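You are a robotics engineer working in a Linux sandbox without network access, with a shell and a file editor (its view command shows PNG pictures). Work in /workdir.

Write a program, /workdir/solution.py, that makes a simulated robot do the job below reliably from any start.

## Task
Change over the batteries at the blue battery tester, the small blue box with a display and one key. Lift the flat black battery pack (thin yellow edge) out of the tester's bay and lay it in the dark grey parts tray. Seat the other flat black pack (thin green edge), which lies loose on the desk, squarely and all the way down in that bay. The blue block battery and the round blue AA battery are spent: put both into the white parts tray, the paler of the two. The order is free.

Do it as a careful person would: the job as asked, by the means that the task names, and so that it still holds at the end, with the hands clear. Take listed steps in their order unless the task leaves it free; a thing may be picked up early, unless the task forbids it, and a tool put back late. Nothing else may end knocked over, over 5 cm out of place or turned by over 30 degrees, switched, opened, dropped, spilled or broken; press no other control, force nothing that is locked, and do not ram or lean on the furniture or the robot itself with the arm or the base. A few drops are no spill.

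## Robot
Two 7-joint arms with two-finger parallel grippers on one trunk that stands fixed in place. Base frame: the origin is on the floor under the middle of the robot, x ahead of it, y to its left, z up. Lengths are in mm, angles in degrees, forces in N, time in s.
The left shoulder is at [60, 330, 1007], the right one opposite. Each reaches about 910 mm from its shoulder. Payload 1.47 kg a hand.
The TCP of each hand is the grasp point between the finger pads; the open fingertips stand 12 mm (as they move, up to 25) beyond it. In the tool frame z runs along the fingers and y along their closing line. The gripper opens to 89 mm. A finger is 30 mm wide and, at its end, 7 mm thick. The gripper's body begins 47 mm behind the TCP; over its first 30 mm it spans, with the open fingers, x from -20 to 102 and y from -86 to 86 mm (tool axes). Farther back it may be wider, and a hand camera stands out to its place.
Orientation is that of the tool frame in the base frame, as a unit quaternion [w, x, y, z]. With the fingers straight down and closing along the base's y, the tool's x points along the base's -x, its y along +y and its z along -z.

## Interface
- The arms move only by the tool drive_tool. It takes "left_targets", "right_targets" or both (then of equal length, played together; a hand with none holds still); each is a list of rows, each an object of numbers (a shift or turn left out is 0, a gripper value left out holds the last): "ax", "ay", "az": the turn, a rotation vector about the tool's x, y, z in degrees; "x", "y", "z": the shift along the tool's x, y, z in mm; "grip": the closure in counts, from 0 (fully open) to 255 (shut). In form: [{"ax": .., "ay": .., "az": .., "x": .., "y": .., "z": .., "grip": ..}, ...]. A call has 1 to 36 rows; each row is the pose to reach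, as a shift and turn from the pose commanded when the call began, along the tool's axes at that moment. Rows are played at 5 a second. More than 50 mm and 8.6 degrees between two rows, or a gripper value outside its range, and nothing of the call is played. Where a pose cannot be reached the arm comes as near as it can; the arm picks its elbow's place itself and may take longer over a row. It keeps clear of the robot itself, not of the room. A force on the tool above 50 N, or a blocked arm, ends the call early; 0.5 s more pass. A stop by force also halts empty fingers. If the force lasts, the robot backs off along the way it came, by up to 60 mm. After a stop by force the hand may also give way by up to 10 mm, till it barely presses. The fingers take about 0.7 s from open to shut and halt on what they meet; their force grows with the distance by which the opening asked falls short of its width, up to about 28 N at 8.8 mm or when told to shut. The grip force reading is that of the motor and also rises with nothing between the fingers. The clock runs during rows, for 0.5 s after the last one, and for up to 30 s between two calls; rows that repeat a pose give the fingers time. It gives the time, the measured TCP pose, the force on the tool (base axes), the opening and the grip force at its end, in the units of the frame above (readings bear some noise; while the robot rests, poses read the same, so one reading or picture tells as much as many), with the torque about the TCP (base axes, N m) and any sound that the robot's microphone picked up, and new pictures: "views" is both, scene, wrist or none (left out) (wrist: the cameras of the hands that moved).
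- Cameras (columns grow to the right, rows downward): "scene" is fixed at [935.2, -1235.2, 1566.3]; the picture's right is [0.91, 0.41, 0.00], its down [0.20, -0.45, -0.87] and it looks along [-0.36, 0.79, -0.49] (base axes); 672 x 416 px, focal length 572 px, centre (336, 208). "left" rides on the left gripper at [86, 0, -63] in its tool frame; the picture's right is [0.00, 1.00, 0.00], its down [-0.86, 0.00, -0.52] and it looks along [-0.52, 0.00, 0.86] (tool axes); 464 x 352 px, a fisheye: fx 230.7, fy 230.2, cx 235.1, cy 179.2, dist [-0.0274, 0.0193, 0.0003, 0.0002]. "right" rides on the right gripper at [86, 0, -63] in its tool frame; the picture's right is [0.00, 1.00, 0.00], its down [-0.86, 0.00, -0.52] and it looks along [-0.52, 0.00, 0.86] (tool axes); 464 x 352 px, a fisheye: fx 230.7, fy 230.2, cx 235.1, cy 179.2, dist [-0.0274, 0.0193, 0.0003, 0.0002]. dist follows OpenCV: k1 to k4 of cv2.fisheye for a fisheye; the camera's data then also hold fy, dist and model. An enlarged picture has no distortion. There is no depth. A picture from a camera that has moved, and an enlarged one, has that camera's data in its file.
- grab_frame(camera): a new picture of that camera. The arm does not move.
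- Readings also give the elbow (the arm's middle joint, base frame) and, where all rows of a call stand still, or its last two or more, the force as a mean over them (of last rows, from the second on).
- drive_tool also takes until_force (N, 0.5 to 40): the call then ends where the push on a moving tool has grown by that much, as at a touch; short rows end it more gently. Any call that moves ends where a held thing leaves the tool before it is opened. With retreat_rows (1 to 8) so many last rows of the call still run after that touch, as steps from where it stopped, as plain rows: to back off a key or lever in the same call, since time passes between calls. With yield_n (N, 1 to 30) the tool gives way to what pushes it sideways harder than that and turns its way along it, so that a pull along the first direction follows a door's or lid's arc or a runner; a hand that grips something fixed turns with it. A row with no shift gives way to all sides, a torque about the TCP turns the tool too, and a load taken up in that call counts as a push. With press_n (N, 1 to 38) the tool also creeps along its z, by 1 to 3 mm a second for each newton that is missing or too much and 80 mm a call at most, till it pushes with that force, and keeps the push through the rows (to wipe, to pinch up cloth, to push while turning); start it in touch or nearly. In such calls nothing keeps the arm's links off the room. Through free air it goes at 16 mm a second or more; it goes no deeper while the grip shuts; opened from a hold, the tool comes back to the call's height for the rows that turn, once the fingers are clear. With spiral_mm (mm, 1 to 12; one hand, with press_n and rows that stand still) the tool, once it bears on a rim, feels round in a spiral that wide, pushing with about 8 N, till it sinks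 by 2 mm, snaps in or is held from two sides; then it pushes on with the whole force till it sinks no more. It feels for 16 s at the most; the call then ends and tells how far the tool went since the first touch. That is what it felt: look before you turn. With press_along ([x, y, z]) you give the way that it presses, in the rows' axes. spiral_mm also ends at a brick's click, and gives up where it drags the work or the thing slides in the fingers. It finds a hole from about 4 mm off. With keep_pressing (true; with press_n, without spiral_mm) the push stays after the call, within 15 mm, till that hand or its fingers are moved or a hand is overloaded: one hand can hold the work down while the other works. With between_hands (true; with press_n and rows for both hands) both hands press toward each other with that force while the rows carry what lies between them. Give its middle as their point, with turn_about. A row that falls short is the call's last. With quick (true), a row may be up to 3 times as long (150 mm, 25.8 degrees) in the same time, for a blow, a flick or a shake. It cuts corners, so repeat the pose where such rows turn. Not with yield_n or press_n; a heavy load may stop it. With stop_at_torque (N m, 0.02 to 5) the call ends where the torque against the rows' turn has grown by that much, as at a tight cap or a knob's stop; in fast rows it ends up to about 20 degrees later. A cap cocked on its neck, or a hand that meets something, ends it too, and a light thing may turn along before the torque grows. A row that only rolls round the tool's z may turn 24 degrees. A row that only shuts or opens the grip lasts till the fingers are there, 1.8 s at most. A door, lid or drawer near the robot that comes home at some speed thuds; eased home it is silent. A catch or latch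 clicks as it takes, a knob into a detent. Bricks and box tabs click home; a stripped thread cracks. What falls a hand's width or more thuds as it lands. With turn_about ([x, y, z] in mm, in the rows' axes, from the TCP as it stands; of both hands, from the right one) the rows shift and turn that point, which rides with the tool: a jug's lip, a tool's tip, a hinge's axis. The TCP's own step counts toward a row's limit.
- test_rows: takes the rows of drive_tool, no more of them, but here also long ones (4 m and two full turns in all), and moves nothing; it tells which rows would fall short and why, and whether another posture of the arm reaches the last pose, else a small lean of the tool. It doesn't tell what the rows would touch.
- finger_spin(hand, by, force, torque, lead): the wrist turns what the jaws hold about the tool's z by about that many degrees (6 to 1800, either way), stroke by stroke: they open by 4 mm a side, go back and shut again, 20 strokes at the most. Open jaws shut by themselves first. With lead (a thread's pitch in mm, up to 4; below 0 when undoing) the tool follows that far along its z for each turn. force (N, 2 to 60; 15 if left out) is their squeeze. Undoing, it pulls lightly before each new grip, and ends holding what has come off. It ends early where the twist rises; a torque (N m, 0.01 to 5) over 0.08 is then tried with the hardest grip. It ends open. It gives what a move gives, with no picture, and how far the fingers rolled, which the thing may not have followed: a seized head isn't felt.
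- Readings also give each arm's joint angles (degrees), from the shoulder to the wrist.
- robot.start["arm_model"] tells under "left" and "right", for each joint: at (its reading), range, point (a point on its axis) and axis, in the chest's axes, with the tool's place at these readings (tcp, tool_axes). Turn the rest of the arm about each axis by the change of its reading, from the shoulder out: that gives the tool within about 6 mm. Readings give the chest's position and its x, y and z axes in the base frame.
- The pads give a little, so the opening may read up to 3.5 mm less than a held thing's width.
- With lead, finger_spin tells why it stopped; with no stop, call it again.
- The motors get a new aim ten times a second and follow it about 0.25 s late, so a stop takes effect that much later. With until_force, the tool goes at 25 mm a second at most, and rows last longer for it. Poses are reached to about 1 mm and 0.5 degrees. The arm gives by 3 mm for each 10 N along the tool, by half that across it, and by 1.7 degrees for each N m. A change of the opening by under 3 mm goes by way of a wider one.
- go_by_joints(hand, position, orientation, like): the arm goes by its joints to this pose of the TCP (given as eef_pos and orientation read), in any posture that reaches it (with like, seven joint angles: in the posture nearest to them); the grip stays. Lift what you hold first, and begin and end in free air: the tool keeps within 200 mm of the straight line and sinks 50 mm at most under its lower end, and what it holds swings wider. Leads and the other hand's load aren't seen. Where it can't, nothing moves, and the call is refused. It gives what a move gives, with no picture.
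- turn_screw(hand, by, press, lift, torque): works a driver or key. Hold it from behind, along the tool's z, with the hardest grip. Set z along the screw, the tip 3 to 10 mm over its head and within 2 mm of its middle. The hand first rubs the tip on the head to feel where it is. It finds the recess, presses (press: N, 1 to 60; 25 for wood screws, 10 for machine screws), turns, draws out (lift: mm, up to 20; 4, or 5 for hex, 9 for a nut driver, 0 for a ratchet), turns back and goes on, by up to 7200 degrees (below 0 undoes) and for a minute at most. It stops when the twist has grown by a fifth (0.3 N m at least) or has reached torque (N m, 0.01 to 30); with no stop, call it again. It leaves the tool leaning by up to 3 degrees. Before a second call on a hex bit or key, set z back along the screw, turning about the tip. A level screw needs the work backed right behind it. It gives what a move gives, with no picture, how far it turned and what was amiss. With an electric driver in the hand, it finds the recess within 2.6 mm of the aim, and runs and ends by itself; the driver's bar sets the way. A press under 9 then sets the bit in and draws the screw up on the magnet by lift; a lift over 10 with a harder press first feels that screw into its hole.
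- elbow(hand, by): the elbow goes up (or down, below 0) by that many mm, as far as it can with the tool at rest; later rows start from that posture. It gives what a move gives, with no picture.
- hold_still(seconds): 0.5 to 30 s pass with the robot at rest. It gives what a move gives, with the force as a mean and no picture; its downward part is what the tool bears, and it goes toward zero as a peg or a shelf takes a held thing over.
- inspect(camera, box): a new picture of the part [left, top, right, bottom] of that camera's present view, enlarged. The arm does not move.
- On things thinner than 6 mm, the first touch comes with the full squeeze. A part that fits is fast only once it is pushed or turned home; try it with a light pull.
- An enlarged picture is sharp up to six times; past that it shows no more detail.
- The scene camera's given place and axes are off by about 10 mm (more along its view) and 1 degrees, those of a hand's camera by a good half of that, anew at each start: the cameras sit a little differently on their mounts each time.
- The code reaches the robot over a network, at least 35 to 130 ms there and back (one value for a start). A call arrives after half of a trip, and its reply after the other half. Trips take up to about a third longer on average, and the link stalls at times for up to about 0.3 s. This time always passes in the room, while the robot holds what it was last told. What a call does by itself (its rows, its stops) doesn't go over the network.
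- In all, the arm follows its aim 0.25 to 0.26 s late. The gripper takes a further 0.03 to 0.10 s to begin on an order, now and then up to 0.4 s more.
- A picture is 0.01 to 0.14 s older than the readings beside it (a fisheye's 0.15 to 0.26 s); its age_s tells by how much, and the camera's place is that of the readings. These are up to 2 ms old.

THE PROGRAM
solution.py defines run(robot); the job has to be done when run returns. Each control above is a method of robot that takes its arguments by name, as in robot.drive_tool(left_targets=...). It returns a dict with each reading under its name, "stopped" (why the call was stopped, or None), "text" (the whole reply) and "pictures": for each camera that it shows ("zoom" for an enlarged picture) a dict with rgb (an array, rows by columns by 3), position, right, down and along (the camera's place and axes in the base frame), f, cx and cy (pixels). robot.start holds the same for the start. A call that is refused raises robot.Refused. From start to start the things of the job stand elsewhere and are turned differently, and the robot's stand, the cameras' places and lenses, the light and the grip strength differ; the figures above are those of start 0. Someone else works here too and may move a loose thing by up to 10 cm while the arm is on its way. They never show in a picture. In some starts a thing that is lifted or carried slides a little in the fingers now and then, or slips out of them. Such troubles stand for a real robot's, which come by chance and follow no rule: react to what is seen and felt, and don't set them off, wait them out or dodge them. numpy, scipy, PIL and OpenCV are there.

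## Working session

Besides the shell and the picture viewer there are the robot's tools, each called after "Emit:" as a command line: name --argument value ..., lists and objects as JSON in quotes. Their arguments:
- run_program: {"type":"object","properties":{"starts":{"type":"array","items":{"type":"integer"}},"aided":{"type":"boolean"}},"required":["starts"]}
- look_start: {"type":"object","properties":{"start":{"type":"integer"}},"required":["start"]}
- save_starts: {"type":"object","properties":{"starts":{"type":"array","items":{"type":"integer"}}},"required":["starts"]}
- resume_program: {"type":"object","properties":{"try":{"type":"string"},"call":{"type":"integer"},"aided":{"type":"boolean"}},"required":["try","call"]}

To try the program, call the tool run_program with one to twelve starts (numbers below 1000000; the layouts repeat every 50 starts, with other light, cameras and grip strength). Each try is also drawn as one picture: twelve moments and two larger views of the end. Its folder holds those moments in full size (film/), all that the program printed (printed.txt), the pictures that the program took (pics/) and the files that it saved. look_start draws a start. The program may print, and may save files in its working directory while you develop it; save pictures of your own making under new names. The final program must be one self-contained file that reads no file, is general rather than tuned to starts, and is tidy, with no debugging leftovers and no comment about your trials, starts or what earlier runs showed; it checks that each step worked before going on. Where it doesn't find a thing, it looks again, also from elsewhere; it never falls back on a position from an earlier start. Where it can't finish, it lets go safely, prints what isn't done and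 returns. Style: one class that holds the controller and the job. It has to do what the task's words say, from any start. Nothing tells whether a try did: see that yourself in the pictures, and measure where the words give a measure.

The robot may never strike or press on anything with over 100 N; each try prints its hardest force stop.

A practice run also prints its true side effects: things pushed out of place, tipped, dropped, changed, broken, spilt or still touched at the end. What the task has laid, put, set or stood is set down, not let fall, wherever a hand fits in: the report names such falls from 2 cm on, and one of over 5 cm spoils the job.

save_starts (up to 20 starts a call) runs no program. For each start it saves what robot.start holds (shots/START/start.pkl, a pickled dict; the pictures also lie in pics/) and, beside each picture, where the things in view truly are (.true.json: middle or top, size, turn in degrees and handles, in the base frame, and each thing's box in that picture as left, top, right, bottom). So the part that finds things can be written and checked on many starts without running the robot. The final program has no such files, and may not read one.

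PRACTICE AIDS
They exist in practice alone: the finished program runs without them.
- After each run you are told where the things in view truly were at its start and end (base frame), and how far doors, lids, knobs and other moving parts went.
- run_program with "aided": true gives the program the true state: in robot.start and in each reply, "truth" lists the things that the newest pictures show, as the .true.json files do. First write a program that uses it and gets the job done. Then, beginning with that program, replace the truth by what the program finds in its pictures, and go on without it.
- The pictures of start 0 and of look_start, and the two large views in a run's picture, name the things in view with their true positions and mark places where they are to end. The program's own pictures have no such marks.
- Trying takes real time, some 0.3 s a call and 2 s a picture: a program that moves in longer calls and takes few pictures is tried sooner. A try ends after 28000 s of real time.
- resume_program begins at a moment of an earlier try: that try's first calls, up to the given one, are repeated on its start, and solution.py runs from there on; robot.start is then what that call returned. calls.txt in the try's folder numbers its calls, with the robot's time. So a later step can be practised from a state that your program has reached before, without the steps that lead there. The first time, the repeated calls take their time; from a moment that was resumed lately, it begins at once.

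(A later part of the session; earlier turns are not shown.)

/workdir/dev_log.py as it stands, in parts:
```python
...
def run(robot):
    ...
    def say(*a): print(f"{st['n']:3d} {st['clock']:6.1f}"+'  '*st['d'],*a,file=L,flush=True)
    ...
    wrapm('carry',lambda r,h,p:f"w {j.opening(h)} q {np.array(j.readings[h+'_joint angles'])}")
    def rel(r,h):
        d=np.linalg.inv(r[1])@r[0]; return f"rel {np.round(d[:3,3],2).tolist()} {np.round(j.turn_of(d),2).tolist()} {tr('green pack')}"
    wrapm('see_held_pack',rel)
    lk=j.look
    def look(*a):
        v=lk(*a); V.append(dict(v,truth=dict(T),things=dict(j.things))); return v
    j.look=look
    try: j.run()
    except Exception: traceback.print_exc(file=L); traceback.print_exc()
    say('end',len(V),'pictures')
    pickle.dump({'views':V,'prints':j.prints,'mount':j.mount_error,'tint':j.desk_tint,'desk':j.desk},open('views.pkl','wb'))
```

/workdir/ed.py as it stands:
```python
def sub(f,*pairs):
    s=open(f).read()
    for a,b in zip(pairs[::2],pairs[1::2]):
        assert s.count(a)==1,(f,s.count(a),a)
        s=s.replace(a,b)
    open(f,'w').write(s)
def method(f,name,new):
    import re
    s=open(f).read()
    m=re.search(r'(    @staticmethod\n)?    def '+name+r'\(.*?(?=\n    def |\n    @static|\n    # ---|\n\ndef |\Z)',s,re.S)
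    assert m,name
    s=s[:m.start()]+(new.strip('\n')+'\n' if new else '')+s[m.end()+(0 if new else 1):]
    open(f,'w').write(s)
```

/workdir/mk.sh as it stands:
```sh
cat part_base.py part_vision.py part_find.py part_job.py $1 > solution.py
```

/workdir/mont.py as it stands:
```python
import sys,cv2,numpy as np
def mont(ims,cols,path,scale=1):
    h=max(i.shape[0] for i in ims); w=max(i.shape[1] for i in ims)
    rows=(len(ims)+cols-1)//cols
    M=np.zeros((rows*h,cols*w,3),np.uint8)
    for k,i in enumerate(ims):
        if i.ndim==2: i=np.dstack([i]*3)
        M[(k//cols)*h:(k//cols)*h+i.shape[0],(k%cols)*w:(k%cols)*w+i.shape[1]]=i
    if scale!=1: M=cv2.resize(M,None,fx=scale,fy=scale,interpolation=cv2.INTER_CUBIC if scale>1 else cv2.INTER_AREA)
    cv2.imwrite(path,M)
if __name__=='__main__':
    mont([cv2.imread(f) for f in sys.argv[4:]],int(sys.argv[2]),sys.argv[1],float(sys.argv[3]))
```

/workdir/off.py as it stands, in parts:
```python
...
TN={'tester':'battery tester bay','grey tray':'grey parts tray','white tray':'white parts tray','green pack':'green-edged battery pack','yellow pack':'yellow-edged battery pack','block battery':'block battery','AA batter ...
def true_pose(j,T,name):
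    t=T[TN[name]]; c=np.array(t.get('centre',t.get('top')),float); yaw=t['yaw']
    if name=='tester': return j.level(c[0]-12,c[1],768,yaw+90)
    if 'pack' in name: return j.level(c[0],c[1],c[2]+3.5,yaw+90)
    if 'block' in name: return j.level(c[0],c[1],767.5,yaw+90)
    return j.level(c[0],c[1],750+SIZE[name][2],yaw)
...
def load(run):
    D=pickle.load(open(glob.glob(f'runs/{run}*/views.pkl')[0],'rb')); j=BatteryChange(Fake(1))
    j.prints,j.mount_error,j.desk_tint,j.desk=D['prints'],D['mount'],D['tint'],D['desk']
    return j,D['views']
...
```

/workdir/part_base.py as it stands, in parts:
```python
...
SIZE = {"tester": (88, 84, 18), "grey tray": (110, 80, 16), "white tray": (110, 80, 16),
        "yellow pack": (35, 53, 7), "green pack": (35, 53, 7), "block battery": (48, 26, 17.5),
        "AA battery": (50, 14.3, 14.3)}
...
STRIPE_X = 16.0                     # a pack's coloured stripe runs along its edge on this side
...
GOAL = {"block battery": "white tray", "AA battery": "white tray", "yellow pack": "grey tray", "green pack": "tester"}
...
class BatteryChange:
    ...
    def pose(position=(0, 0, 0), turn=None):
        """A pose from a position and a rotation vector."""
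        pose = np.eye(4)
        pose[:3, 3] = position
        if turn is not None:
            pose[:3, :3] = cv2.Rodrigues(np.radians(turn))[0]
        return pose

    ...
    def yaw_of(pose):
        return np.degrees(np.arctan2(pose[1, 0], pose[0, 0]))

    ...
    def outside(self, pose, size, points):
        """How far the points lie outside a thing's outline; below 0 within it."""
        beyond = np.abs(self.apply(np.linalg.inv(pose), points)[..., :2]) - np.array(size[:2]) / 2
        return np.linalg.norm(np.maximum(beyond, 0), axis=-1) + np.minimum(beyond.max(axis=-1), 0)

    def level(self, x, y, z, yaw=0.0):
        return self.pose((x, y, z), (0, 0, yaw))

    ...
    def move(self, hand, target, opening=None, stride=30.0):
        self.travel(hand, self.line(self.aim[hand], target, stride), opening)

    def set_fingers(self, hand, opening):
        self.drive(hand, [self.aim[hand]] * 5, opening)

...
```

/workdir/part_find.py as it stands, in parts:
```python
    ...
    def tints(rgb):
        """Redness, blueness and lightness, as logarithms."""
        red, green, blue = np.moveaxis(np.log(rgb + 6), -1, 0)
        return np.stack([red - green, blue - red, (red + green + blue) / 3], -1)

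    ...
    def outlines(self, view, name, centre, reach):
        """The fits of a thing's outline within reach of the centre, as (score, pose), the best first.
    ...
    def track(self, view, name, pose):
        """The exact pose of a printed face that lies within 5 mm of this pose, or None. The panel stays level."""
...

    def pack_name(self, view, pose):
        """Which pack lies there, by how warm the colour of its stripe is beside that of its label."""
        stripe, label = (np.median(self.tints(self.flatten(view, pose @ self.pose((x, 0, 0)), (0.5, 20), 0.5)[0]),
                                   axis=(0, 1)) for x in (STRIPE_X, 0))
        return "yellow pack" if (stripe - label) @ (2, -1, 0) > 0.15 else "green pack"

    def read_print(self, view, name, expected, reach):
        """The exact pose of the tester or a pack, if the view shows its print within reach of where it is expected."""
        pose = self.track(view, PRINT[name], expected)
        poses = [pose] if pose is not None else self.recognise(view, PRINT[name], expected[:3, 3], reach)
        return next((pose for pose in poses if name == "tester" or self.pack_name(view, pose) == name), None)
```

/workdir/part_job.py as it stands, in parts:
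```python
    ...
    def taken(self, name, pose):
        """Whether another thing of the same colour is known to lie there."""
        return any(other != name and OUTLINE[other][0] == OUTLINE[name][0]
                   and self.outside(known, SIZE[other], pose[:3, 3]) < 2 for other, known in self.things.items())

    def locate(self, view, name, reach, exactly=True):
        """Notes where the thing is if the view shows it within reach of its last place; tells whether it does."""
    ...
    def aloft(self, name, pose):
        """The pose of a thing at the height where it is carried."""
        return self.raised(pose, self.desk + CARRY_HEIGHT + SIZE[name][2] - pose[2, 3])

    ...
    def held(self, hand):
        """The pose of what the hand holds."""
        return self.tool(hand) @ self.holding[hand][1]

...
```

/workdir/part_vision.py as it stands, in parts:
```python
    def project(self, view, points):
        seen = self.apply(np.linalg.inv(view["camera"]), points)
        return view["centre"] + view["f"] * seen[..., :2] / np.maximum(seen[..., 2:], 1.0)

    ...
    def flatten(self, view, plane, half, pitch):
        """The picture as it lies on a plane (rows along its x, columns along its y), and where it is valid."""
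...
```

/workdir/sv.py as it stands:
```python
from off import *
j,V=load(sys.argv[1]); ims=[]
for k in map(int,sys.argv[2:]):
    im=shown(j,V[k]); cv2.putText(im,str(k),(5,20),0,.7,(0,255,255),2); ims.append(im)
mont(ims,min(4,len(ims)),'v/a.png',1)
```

```bash
cd /workdir && cat > t7.py <<'EOF'
from off import *
import glob
rows=[]
for r in sorted(glob.glob('runs/01[23]_*')):
    j,V=load(r[5:]); res={}
    for k,v in enumerate(V):
        for name in ('yellow pack','green pack'):
            t=v['truth'].get(TN[name])
            if not t or k<19: continue
            P=true_pose(j,v['truth'],name)
            px=j.project(v,P[:3,3]); h,w=v['rgb'].shape[:2]
            if not(0<px[0]<w and 0<px[1]<h): continue
            p=j.track(dict(v,holding=None),'label',P)
            if p is None: continue
            stripe,label=(np.median(j.tints(j.flatten(v,p@j.pose((x,0,0)),(0.5,20),0.5)[0]),axis=(0,1)) for x in (STRIPE_X,0))
            d=np.linalg.norm(p[:3,3]-v['camera'][:3,3]); rows.append((r[-3:],name,k,d,d/v['f'],*(stripe-label),(stripe-label)@(2,-1,0)))
            res.setdefault((name[0],d/v['f']>0.45),[]).append(rows[-1][-1])
    print(r[5:],{k:f'{min(x):.2f}..{max(x):.2f}({len(x)})' for k,x in sorted(res.items())},flush=True)
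pickle.dump(rows,open('v/stripe.pkl','wb'))
EOF
python3 t7.py; python3 sv.py 013_start167 53 54 55 60 50 67 14 15
```

```text
012_start51 {('g', np.False_): '-1.29..-1.16(11)', ('g', np.True_): '-1.07..0.02(11)', ('y', np.False_): '1.10..1.35(7)', ('y', np.True_): '0.02..1.34(14)'}
012_start88 {('g', np.False_): '-1.21..0.00(14)', ('g', np.True_): '-0.99..0.05(12)', ('y', np.False_): '0.84..1.04(9)', ('y', np.True_): '0.44..0.97(11)'}
012_start91 {('g', np.False_): '-0.46..-0.20(65)', ('g', np.True_): '-0.14..0.11(10)', ('y', np.False_): '0.82..1.02(9)', ('y', np.True_): '0.34..0.99(19)'}
012_start96 {('g', np.False_): '-1.18..-0.59(9)', ('g', np.True_): '-0.95..-0.17(12)', ('y', np.False_): '1.09..1.26(11)', ('y', np.True_): '0.71..1.09(14)'}
013_start105 {('g', np.False_): '-1.42..-0.78(9)', ('g', np.True_): '-0.92..0.18(8)', ('y', np.False_): '0.79..1.26(9)', ('y', np.True_): '-0.05..0.81(9)'}
013_start115 {('g', np.False_): '-1.20..-0.39(12)', ('g', np.True_): '-0.92..-0.10(5)', ('y', np.False_): '0.59..1.00(7)', ('y', np.True_): '0.45..0.73(7)'}
013_start138 {('g', np.False_): '-1.22..-0.09(13)', ('g', np.True_): '-0.91..0.03(10)', ('y', np.False_): '0.99..1.18(9)', ('y', np.True_): '0.49..0.93(10)'}
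013_start141 {('g', np.False_): '-1.29..-0.34(12)', ('g', np.True_): '-1.01..0.01(8)', ('y', np.False_): '1.01..1.21(7)', ('y', np.True_): '0.03..1.13(15)'}
013_start148 {('g', np.False_): '-1.49..-0.76(12)', ('g', np.True_): '-1.14..-0.17(8)', ('y', np.False_): '0.83..1.44(9)', ('y', np.True_): '0.35..0.91(16)'}
013_start153 {('g', np.False_): '-1.06..-0.88(10)', ('g', np.True_): '-1.00..-0.79(6)', ('y', np.False_): '0.77..0.95(7)', ('y', np.True_): '0.56..1.13(6)'}
013_start158 {('g', np.False_): '-1.08..-0.61(11)', ('g', np.True_): '-0.87..0.17(14)', ('y', np.False_): '0.60..1.01(9)', ('y', np.True_): '0.67..0.88(11)'}
013_start167 {('g', np.False_): '-1.29..-0.43(11)', ('g', np.True_): '-1.06..0.04(9)', ('y', np.False_): '0.96..1.19(9)', ('y', np.True_): '-0.03..1.00(15)'}
```

View /workdir/v/a.png

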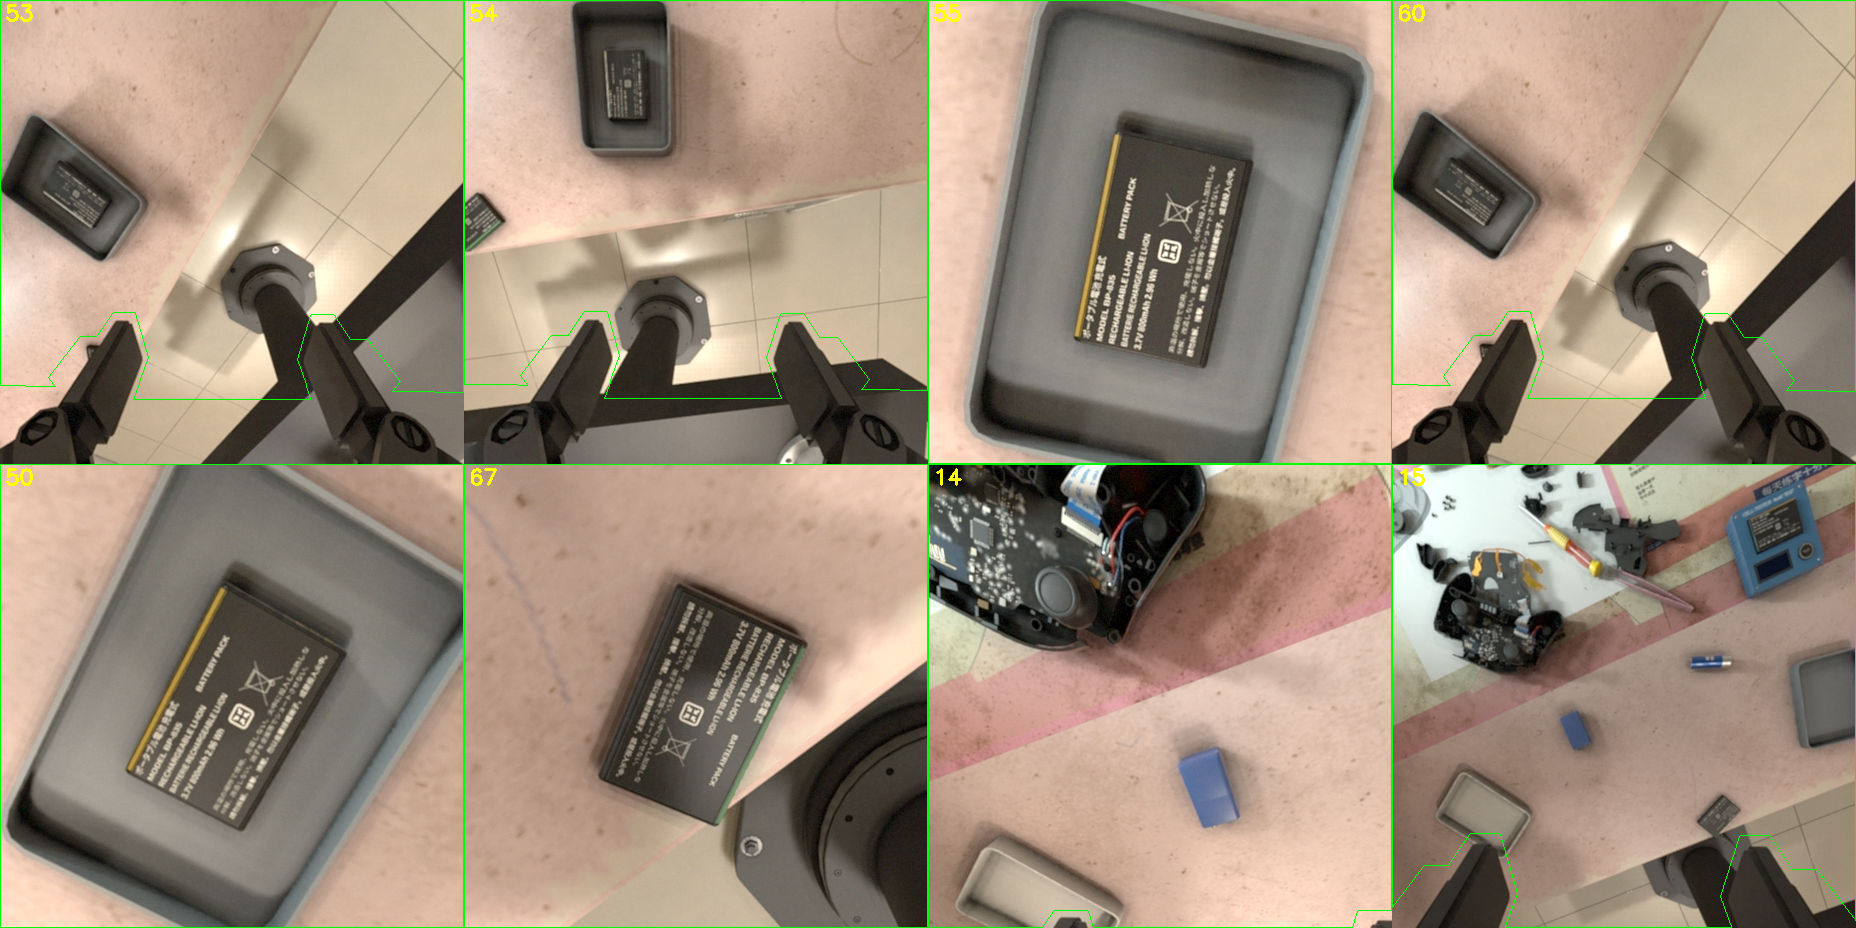

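```bash
cd /workdir && cat > t8.py <<'EOF'
from off import *
j,V=load('013_start167')
for k,v in enumerate(V):
    d=np.linalg.norm(v['camera'][2,3]-750)
    if d>300: print(k,v['hand'],v['camera'][:3,3],round(v['f']))
for k,c in ((16,(620,0)),(17,(620,0)),(18,(620,-330)),(58,(620,0)),(63,(480,-160)),(64,(480,160))):
    print(k,[(round(float(s),2),p[:2,3].round().tolist()) for s,p in j.outlines(V[k],'green pack',c,240)])
EOF
python3 t8.py; python3 sv.py 013_start167 16 17 18 58 62 63 64 65
```

```text
7 right [ 593.69  -95.1  1137.73] 291
15 left [ 591.94  100.11 1127.8 ] 277
16 left [ 621.44  329.53 1147.8 ] 299
17 left [ 621.66   -1.2  1148.4 ] 298
18 right [ 625.05 -326.85 1157.12] 310
57 left [ 620.35  330.74 1148.1 ] 299
58 left [ 621.96    1.2  1147.6 ] 296
59 right [ 625.15 -325.97 1157.03] 310
62 right [ 485.77 -478.22 1157.33] 310
63 right [ 483.77 -155.   1157.43] 313
64 right [ 481.65  165.79 1157.33] 310
65 left [ 480.92  480.85 1148.21] 298
68 left [ 517.34    9.05 1127.8 ] 276
16 [(0.52, [435.0, 15.0])]
17 []
18 [(0.7, [384.0, -202.0])]
58 []
63 [(0.7, [435.0, 17.0])]
64 [(0.76, [435.0, 18.0])]
```

View /workdir/v/a.png

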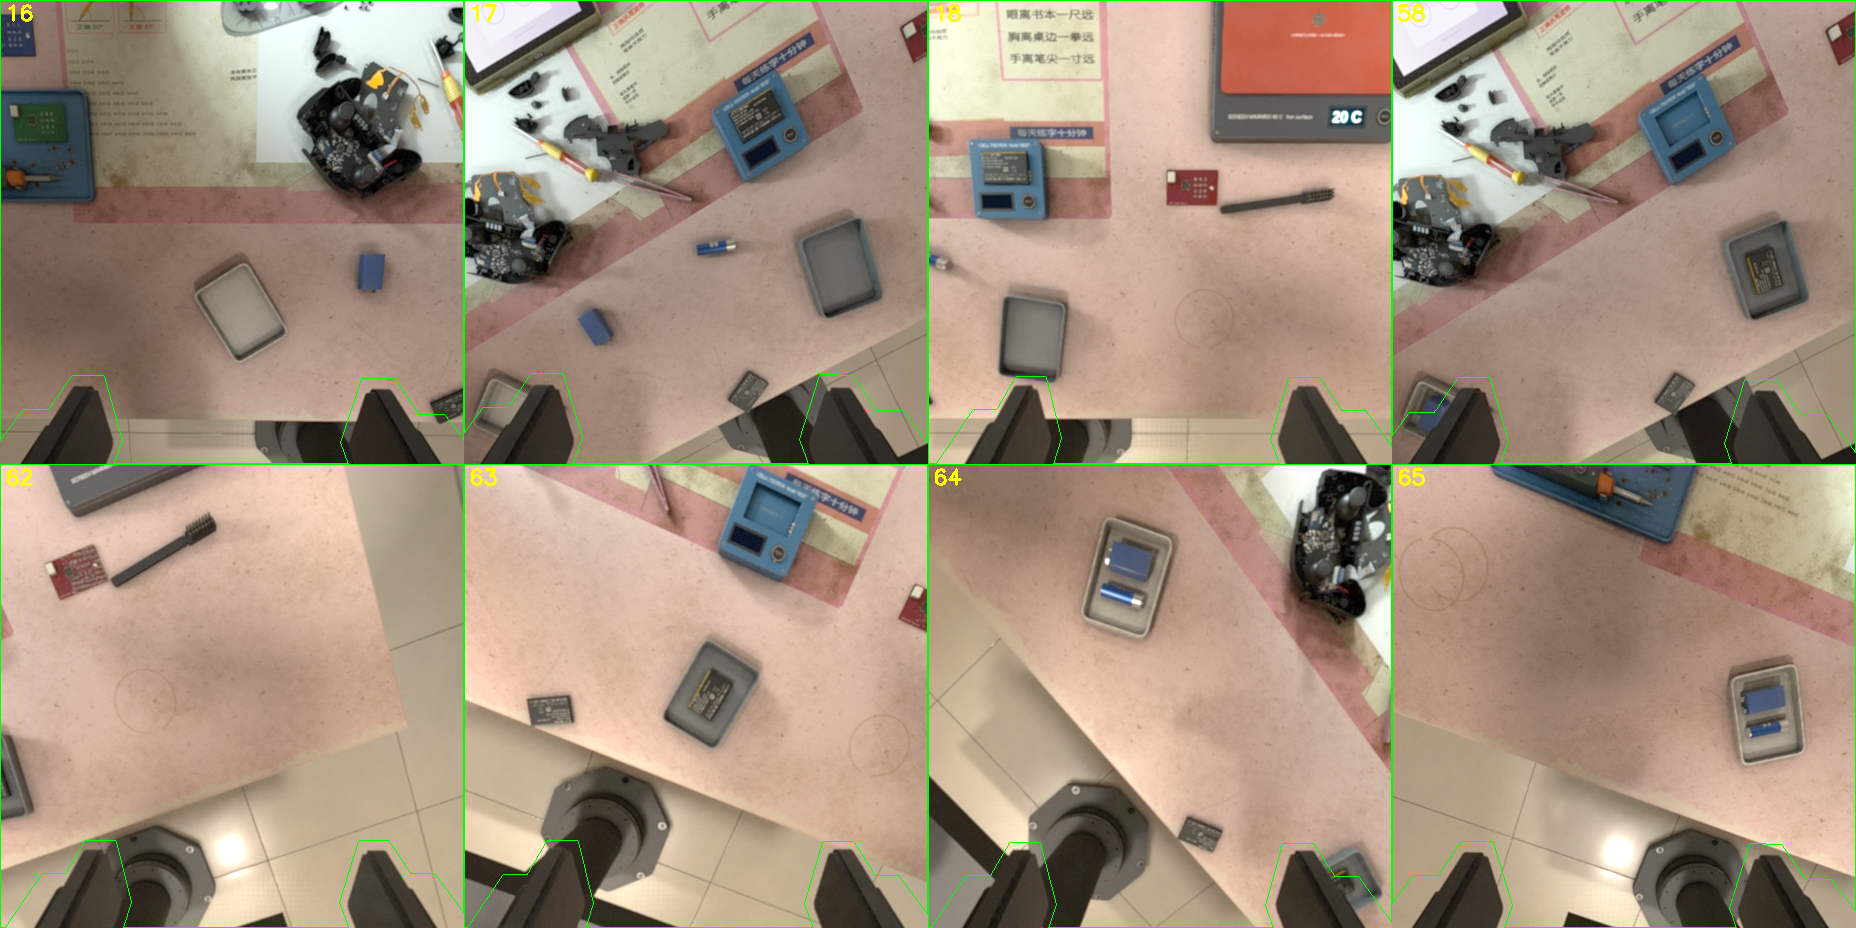

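```bash
cd /workdir && cat > e4.py <<'EOF'
from ed import *
method('part_find.py','pack_name','''
    def is_pack(self, view, name, pose):
        """Whether the pack there is the named one: by its stripe's warmth or, where that is hidden, by elimination."""
        stripe, label = (np.median(self.tints(self.flatten(view, pose @ self.pose((x, 0, 0)), (0.5, 20), 0.5)[0]),
                                   axis=(0, 1)) for x in (STRIPE_X, 0))
        warmth = (stripe - label) @ (2, -1, 0)
        if abs(warmth) < 0.35:
            return not self.taken(name, pose)
        return (warmth > 0) == (name == "yellow pack")
''')
sub('part_find.py','self.pack_name(view, pose) == name','self.is_pack(view, name, pose)')
sub('dev_log.py','''    try: j.run()
''','''    if 'extra' in globals(): extra(j,say)
    try: j.run()
''')
EOF
python3 e4.py
cat > dev_drop.py <<'EOF'

def extra(j,say):
    rng=np.random.default_rng(int(abs(j.robot.start['left_eef_pos'][0])*100)); done=set()
    def drop_at(hand,name,target):
        j.move(hand,j.aloft(name,target)@np.linalg.inv(j.holding[hand][1]))
        say('STAGED DROP',name,j.held(hand)[:3,3]); j.set_fingers(hand,j.holding[hand][2]+6)
        raise RuntimeError('staged drop')
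    lt,se=j.lay_in_tray,j.seat
    def lay_in_tray(hand,place):
        name=j.holding[hand][0]
        if name in done: return lt(hand,place)
        done.add(name); tray=j.things[GOAL[name]]; a=j.things[name][:2,3]; b=place[:2,3]; want=rng.uniform(-14,8)
        pts=np.array([[*(b+(a-b)*s),0] for s in np.linspace(0,1,300)]); p=pts[np.argmax(j.outside(tray,SIZE[GOAL[name]],pts)>want)]
        drop_at(hand,name,j.level(p[0],p[1],place[2,3],j.yaw_of(place)+rng.uniform(-15,15)))
    def seat(hand):
        name=j.holding[hand][0]
        if name in done: return se(hand)
        done.add(name); place=j.held(hand); a=j.things[name][:2,3]; b=place[:2,3]
        p=b+(a-b)/np.linalg.norm(a-b)*rng.choice([rng.uniform(3,20),rng.uniform(50,75)])
        drop_at(hand,name,j.level(p[0],p[1],place[2,3],j.yaw_of(place)+rng.uniform(-10,10)))
    j.lay_in_tray,j.seat=lay_in_tray,seat
EOF
cat > dev_shift.py <<'EOF'

def extra(j,say):
    rng=np.random.default_rng(int(abs(j.robot.start['left_eef_pos'][0])*100)); done=set(); tf=j.transfer
    def transfer(name):
        if name not in done:
            done.add(name); goal=GOAL[name]; old=j.things[goal]; d=rng.uniform(15,95); a=rng.uniform(0,2*np.pi)
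            if goal=='tester': a=rng.uniform(2,4.3)
            new=j.level(old[0,3]+d*np.cos(a),old[1,3]+d*np.sin(a),old[2,3],j.yaw_of(old)+rng.uniform(-20,20)); j.things[goal]=new
            for o in GOAL:
                if o!=name and o in j.things and j.outside(old,SIZE[goal],j.things[o][:3,3])<0: j.things[o]=new@np.linalg.inv(old)@j.things[o]
            say('STAGED SHIFT',goal,round(d))
        return tf(name)
    j.transfer=transfer
EOF
sh mk.sh "dev_log.py dev_drop.py" && python3 -c "import solution"; cat > lg.sh <<'EOF'
# sh lg.sh RUN FROM TO : condensed log
awk -v a=$2 -v b=$3 '$1>=a && $1<=b' runs/$1*/log.txt | grep -v -E "find |plan None|locate.*(tray|tester) 15 \[" | sed -e 's/ q \[.*//' -e 's/; the commanded.*//' -e 's/  */ /g' | cut -c1-170
EOF
```

```text
(no output)
```

Emit:
run_program --starts '[201,207,212,224]' --aided true

```text
start 201: the program ran to its end; ended at 661 s after 581 calls; force stops 0; side effects: none; picture: runs/014_start201/film.png
truly, at the start (base frame, mm): yellow-edged battery pack middle [732.0, -100.0, 767.0], turned -90.0 degrees; grey parts tray top [547.0, -208.0, 751.0], turned 10.0 degrees; green-edged battery pack middle [512.0, -106.0, 753.0], turned -54.0 degrees; battery tester bay top [732.0, -100.0, 764.0], turned -90.0 degrees; block battery middle [616.0, 200.0, 759.0], turned -90.0 degrees; white parts tray top [473.0, 123.0, 751.0], turned -107.0 degrees; aa battery middle [636.0, 84.0, 757.0], turned 17.0 degrees; parts tray middle [547.0, -208.0, 758.0], turned 10.0 degrees; parts tray middle [473.0, 123.0, 758.0], turned -107.0 degrees; test key middle [695.0, -124.0, 768.0], slid to -0.0 (shut 0.0, open 2.0); battery tester middle [720.0, -100.0, 759.0], turned -90.0 degrees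; red circuit board middle [715.0, -320.0, 753.0], turned -90.0 degrees; thumb stick middle [726.0, 226.0, 781.0], turned to 0.0 degrees (shut 0.0, open 20.0)
truly, at the end (base frame, mm): yellow-edged battery pack middle [547.0, -209.0, 755.0], turned -158.0 degrees; grey parts tray top [547.0, -208.0, 751.0], turned 10.0 degrees; green-edged battery pack middle [732.0, -99.0, 767.0], turned -90.0 degrees; battery tester bay top [732.0, -99.0, 764.0], turned -90.0 degrees; block battery middle [543.0, 159.0, 768.0], turned -92.0 degrees; white parts tray top [473.0, 123.0, 751.0], turned -107.0 degrees; aa battery middle [484.0, 146.0, 759.0], turned -18.0 degrees; antistatic brush middle [698.0, -424.0, 758.0], turned -82.0 degrees; parts tray middle [547.0, -208.0, 758.0], turned 10.0 degrees
truly, parts that move: test key slides from 0 (shut) to 2 (open) mm: -0 at the start, -0 to -0 on the way, -0 at the end; thumb stick turns from 0 (shut) to 20 (open) degrees: 0 at the start, 0 to 0 on the way, 0 at the end; tweezer leg turns from 0 (shut) to 4 (open) degrees: -0 at the start, -0 to -0 on the way, -0 at the end; swivel cap turns from 0 (shut) to 360 (open) degrees: -0 at the start, -0 to -0 on the way, -0 at the end; thumb stick turns from 0 (shut) to 20 (open) degrees: 0 at the start, 0 to 0 on the way, 0 at the end; ribbon cable turns from 0 (shut) to 50 (open) degrees: 0.1 at the start, 0.1 to 0.1 on the way, 0.1 at the end; ribbon loop turns from 0 (shut) to 50 (open) degrees: -0 at the start, -0 to -0 on the way, -0 at the end; flex contact pad turns from 0 (shut) to 50 (open) degrees: 2.1 at the start, 2.1 to 2.1 on the way, 2.1 at the end
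block battery: staged drop
block battery: it is no longer where it was
block battery: it is no longer where it was
block battery: it is no longer where it was
block battery: it is no longer where it was
block battery: it is no longer where it was
AA battery: it is no longer where it was
AA battery: staged drop
AA battery: no grip takes it to its place
yellow pack: staged drop
green pack: staged drop
block battery: it is no longer where it was
block battery: it is no longer where it was
block battery: it is no longer where it was
block battery: it is no longer where it was
block battery: it is no longer where it was
block battery: it is no longer where it was
block battery: it is no longer where it was
block battery: it is no longer where it was
block battery: it is no longer where it was
block battery: it is no longer where it was
block battery: it is no longer where it was
block battery: it is no longer where it was
Not done: the block battery is not seen in the white tray.

start 207: the program ran to its end; ended at 724 s after 600 calls; force stops 0; side effects: none; picture: runs/014_start207/film.png
truly, at the start (base frame, mm): yellow-edged battery pack middle [782.0, -100.0, 767.0], turned -90.0 degrees; grey parts tray top [542.0, -336.0, 751.0], turned 140.0 degrees; green-edged battery pack middle [588.0, 27.0, 753.0], turned -85.0 degrees; battery tester bay top [782.0, -100.0, 764.0], turned -90.0 degrees; block battery middle [666.0, 200.0, 759.0], turned -90.0 degrees; white parts tray top [587.0, 316.0, 751.0], turned -151.0 degrees; aa battery middle [695.0, 75.0, 757.0], turned 143.0 degrees; parts tray middle [542.0, -336.0, 758.0], turned 140.0 degrees; parts tray middle [587.0, 316.0, 758.0], turned -151.0 degrees; test key middle [745.0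, -124.0, 768.0], slid to -0.0 (shut 0.0, open 2.0); red circuit board middle [765.0, -320.0, 753.0], turned -90.0 degrees; battery tester middle [770.0, -100.0, 759.0], turned -90.0 degrees; antistatic brush middle [748.0, -424.0, 758.0], turned -82.0 degrees
truly, at the end (base frame, mm): yellow-edged battery pack middle [553.0, -346.0, 755.0], turned 154.0 degrees; grey parts tray top [542.0, -336.0, 751.0], turned 140.0 degrees; green-edged battery pack middle [783.0, -100.0, 767.0], turned -90.0 degrees; battery tester bay top [783.0, -100.0, 764.0], turned -90.0 degrees; block battery middle [593.0, 366.0, 760.0], turned -150.0 degrees; white parts tray top [577.0, 354.0, 751.0], turned -149.0 degrees; aa battery middle [558.0, 342.0, 759.0], turned 120.0 degrees; parts tray middle [542.0, -336.0, 758.0], turned 140.0 degrees; parts tray middle [577.0, 354.0, 758.0], turned -149.0 degrees
truly, parts that move: test key slides from 0 (shut) to 2 (open) mm: -0 at the start, -0 to -0 on the way, -0 at the end; tweezer leg turns from 0 (shut) to 4 (open) degrees: -0 at the start, -0 to -0 on the way, -0 at the end; swivel cap turns from 0 (shut) to 360 (open) degrees: -0 at the start, -0 to -0 on the way, -0 at the end; flex contact pad turns from 0 (shut) to 50 (open) degrees: 2.1 at the start, 2.1 to 2.1 on the way, 2.1 at the end; thumb stick turns from 0 (shut) to 20 (open) degrees: 0 at the start, 0 to 0 on the way, 0 at the end; ribbon loop turns from 0 (shut) to 50 (open) degrees: -0 at the start, -0 to -0 on the way, -0 at the end; thumb stick turns from 0 (shut) to 20 (open) degrees: 0 at the start, 0 to 0 on the way, 0 at the end; thumb stick turns from 0 (shut) to 20 (open) degrees: 0 at the start, 0 to 0 on the way, 0 at the end
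block battery: the fingers have missed it
block battery: staged drop
block battery: it is no longer where it was
block battery: it is no longer where it was
block battery: it is no longer where it was
block battery: it is no longer where it was
AA battery: staged drop
AA battery: no grip takes it to its place
AA battery: no grip takes it to its place
AA battery: no grip takes it to its place
AA battery: the fingers met something beside it
AA battery: the fingers met something beside it
yellow pack: staged drop
yellow pack: it is no longer where it was
green pack: staged drop
yellow pack: it is no longer where it was
yellow pack: it is no longer where it was
yellow pack: it is no longer where it was
yellow pack: no grip takes it to its place
yellow pack: it is no longer where it was
Done: all four batteries are seen in their places.

start 212: the program ran to its end; ended at 727 s after 598 calls; force stops 0; side effects: none; picture: runs/014_start212/film.png
truly, at the start (base frame, mm): yellow-edged battery pack middle [732.0, -100.0, 767.0], turned -90.0 degrees; grey parts tray top [489.0, -399.0, 751.0], turned 57.0 degrees; green-edged battery pack middle [448.0, 16.0, 753.0], turned 105.0 degrees; battery tester bay top [732.0, -100.0, 764.0], turned -90.0 degrees; block battery middle [616.0, 200.0, 759.0], turned -90.0 degrees; white parts tray top [619.0, 329.0, 751.0], turned 70.0 degrees; aa battery middle [633.0, -23.0, 757.0], turned 3.0 degrees; parts tray middle [489.0, -399.0, 758.0], turned 57.0 degrees; test key middle [695.0, -124.0, 768.0], slid to -0.0 (shut 0.0, open 2.0); red circuit board middle [715.0, -320.0, 753.0], turned -90.0 degrees; battery tester middle [720.0, -100.0, 759.0], turned -90.0 degrees; antistatic brush middle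 [698.0, -424.0, 758.0], turned -82.0 degrees; parts tray middle [619.0, 329.0, 758.0], turned 70.0 degrees; thumb stick middle [726.0, 226.0, 781.0], turned to 0.0 degrees (shut 0.0, open 20.0); pair of tweezers middle [732.0, 51.0, 755.0], turned -134.0 degrees; tweezer leg middle [728.0, 38.0, 755.0], turned to -0.0 degrees (shut 0.0, open 4.0)
truly, at the end (base frame, mm): yellow-edged battery pack middle [490.0, -399.0, 755.0], turned 69.0 degrees; grey parts tray top [489.0, -399.0, 751.0], turned 57.0 degrees; green-edged battery pack middle [635.0, -81.0, 753.0], turned -88.0 degrees; battery tester bay top [732.0, -101.0, 764.0], turned -90.0 degrees; block battery middle [615.0, 311.0, 760.0], turned 70.0 degrees; white parts tray top [619.0, 329.0, 751.0], turned 70.0 degrees; aa battery middle [630.0, 354.0, 759.0], turned -20.0 degrees; parts tray middle [489.0, -399.0, 758.0], turned 57.0 degrees; parts tray middle [619.0, 329.0, 758.0], turned 70.0 degrees; antistatic brush middle [698.0, -424.0, 758.0], turned -82.0 degrees
truly, parts that move: test key slides from 0 (shut) to 2 (open) mm: -0 at the start, -0 to -0 on the way, -0 at the end; thumb stick turns from 0 (shut) to 20 (open) degrees: 0 at the start, 0 to 0 on the way, 0 at the end; tweezer leg turns from 0 (shut) to 4 (open) degrees: -0 at the start, -0 to -0 on the way, -0 at the end; swivel cap turns from 0 (shut) to 360 (open) degrees: -0 at the start, -0 to -0 on the way, -0 at the end; flex contact pad turns from 0 (shut) to 50 (open) degrees: 2.1 at the start, 2.1 to 2.1 on the way, 2.1 at the end; heat key slides from 0 (shut) to 2 (open) mm: -0 at the start, -0 to -0 on the way, -0 at the end; thumb stick turns from 0 (shut) to 20 (open) degrees: 0 at the start, 0 to 0 on the way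, 0 at the end; ribbon cable turns from 0 (shut) to 50 (open) degrees: 0.1 at the start, 0.1 to 0.1 on the way, 0.1 at the end
block battery: it is no longer where it was
block battery: staged drop
block battery: no grip takes it to its place
block battery: it is no longer where it was
block battery: it is not between the fingers
AA battery: staged drop
yellow pack: staged drop
green pack: staged drop
green pack: the green pack is nowhere to be seen
green pack: the green pack is nowhere to be seen
green pack: the green pack is nowhere to be seen
Not done: the green pack is not seen in the tester.

start 224: the program ran to its end; ended at 613 s after 480 calls; force stops 0; side effects: none; picture: runs/014_start224/film.png
truly, at the start (base frame, mm): yellow-edged battery pack middle [832.0, -100.0, 767.0], turned -90.0 degrees; grey parts tray top [692.0, -385.0, 751.0], turned -137.0 degrees; green-edged battery pack middle [613.0, -112.0, 753.0], turned 4.0 degrees; battery tester bay top [832.0, -100.0, 764.0], turned -90.0 degrees; block battery middle [716.0, 200.0, 759.0], turned -90.0 degrees; white parts tray top [711.0, 350.0, 751.0], turned -10.0 degrees; aa battery middle [720.0, -12.0, 757.0], turned -54.0 degrees; parts tray middle [711.0, 350.0, 758.0], turned -10.0 degrees; parts tray middle [692.0, -385.0, 758.0], turned -137.0 degrees
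truly, at the end (base frame, mm): yellow-edged battery pack middle [686.0, -403.0, 755.0], turned -159.0 degrees; grey parts tray top [692.0, -386.0, 751.0], turned -137.0 degrees; green-edged battery pack middle [833.0, -102.0, 767.0], turned -90.0 degrees; battery tester bay top [833.0, -102.0, 764.0], turned -90.0 degrees; block battery middle [730.0, 349.0, 760.0], turned -10.0 degrees; white parts tray top [711.0, 354.0, 751.0], turned -9.0 degrees; aa battery middle [692.0, 350.0, 759.0], turned 81.0 degrees; parts tray middle [692.0, -386.0, 758.0], turned -137.0 degrees
truly, parts that move: test key slides from 0 (shut) to 2 (open) mm: -0 at the start, -0 to -0 on the way, -0 at the end; tweezer leg turns from 0 (shut) to 4 (open) degrees: -0 at the start, -0 to -0 on the way, -0 at the end; swivel cap turns from 0 (shut) to 360 (open) degrees: -0 at the start, -0 to -0 on the way, -0 at the end; thumb stick turns from 0 (shut) to 20 (open) degrees: 0 at the start, 0 to 0 on the way, 0 at the end; top pedestal drawer slides from 0 (shut) to 455 (open) mm: 0 at the start, 0 to 0 on the way, 0 at the end; thumb stick turns from 0 (shut) to 20 (open) degrees: 0 at the start, 0 to 0 on the way, 0 at the end; flex contact pad turns from 0 (shut) to 50 (open) degrees: 2.1 at the start, 2.1 to 2.1 on the way, 2.1 at the end; thumb stick turns from 0 (shut) to 20 (open) degrees: 0 at the start, 0 to 0 on the way, 0 at the end
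block battery: staged drop
AA battery: staged drop
AA battery: it is no longer where it was
AA battery: it is no longer where it was
yellow pack: stopped in row 14 (right hand): the held thing left the tool; the commanded pose is now the measured one
green pack: the arm has no way there
green pack: staged drop
green pack: stopped in row 8 (left hand): the held thing left the tool; the commanded pose is now the measured one
Done: all four batteries are seen in their places.
```

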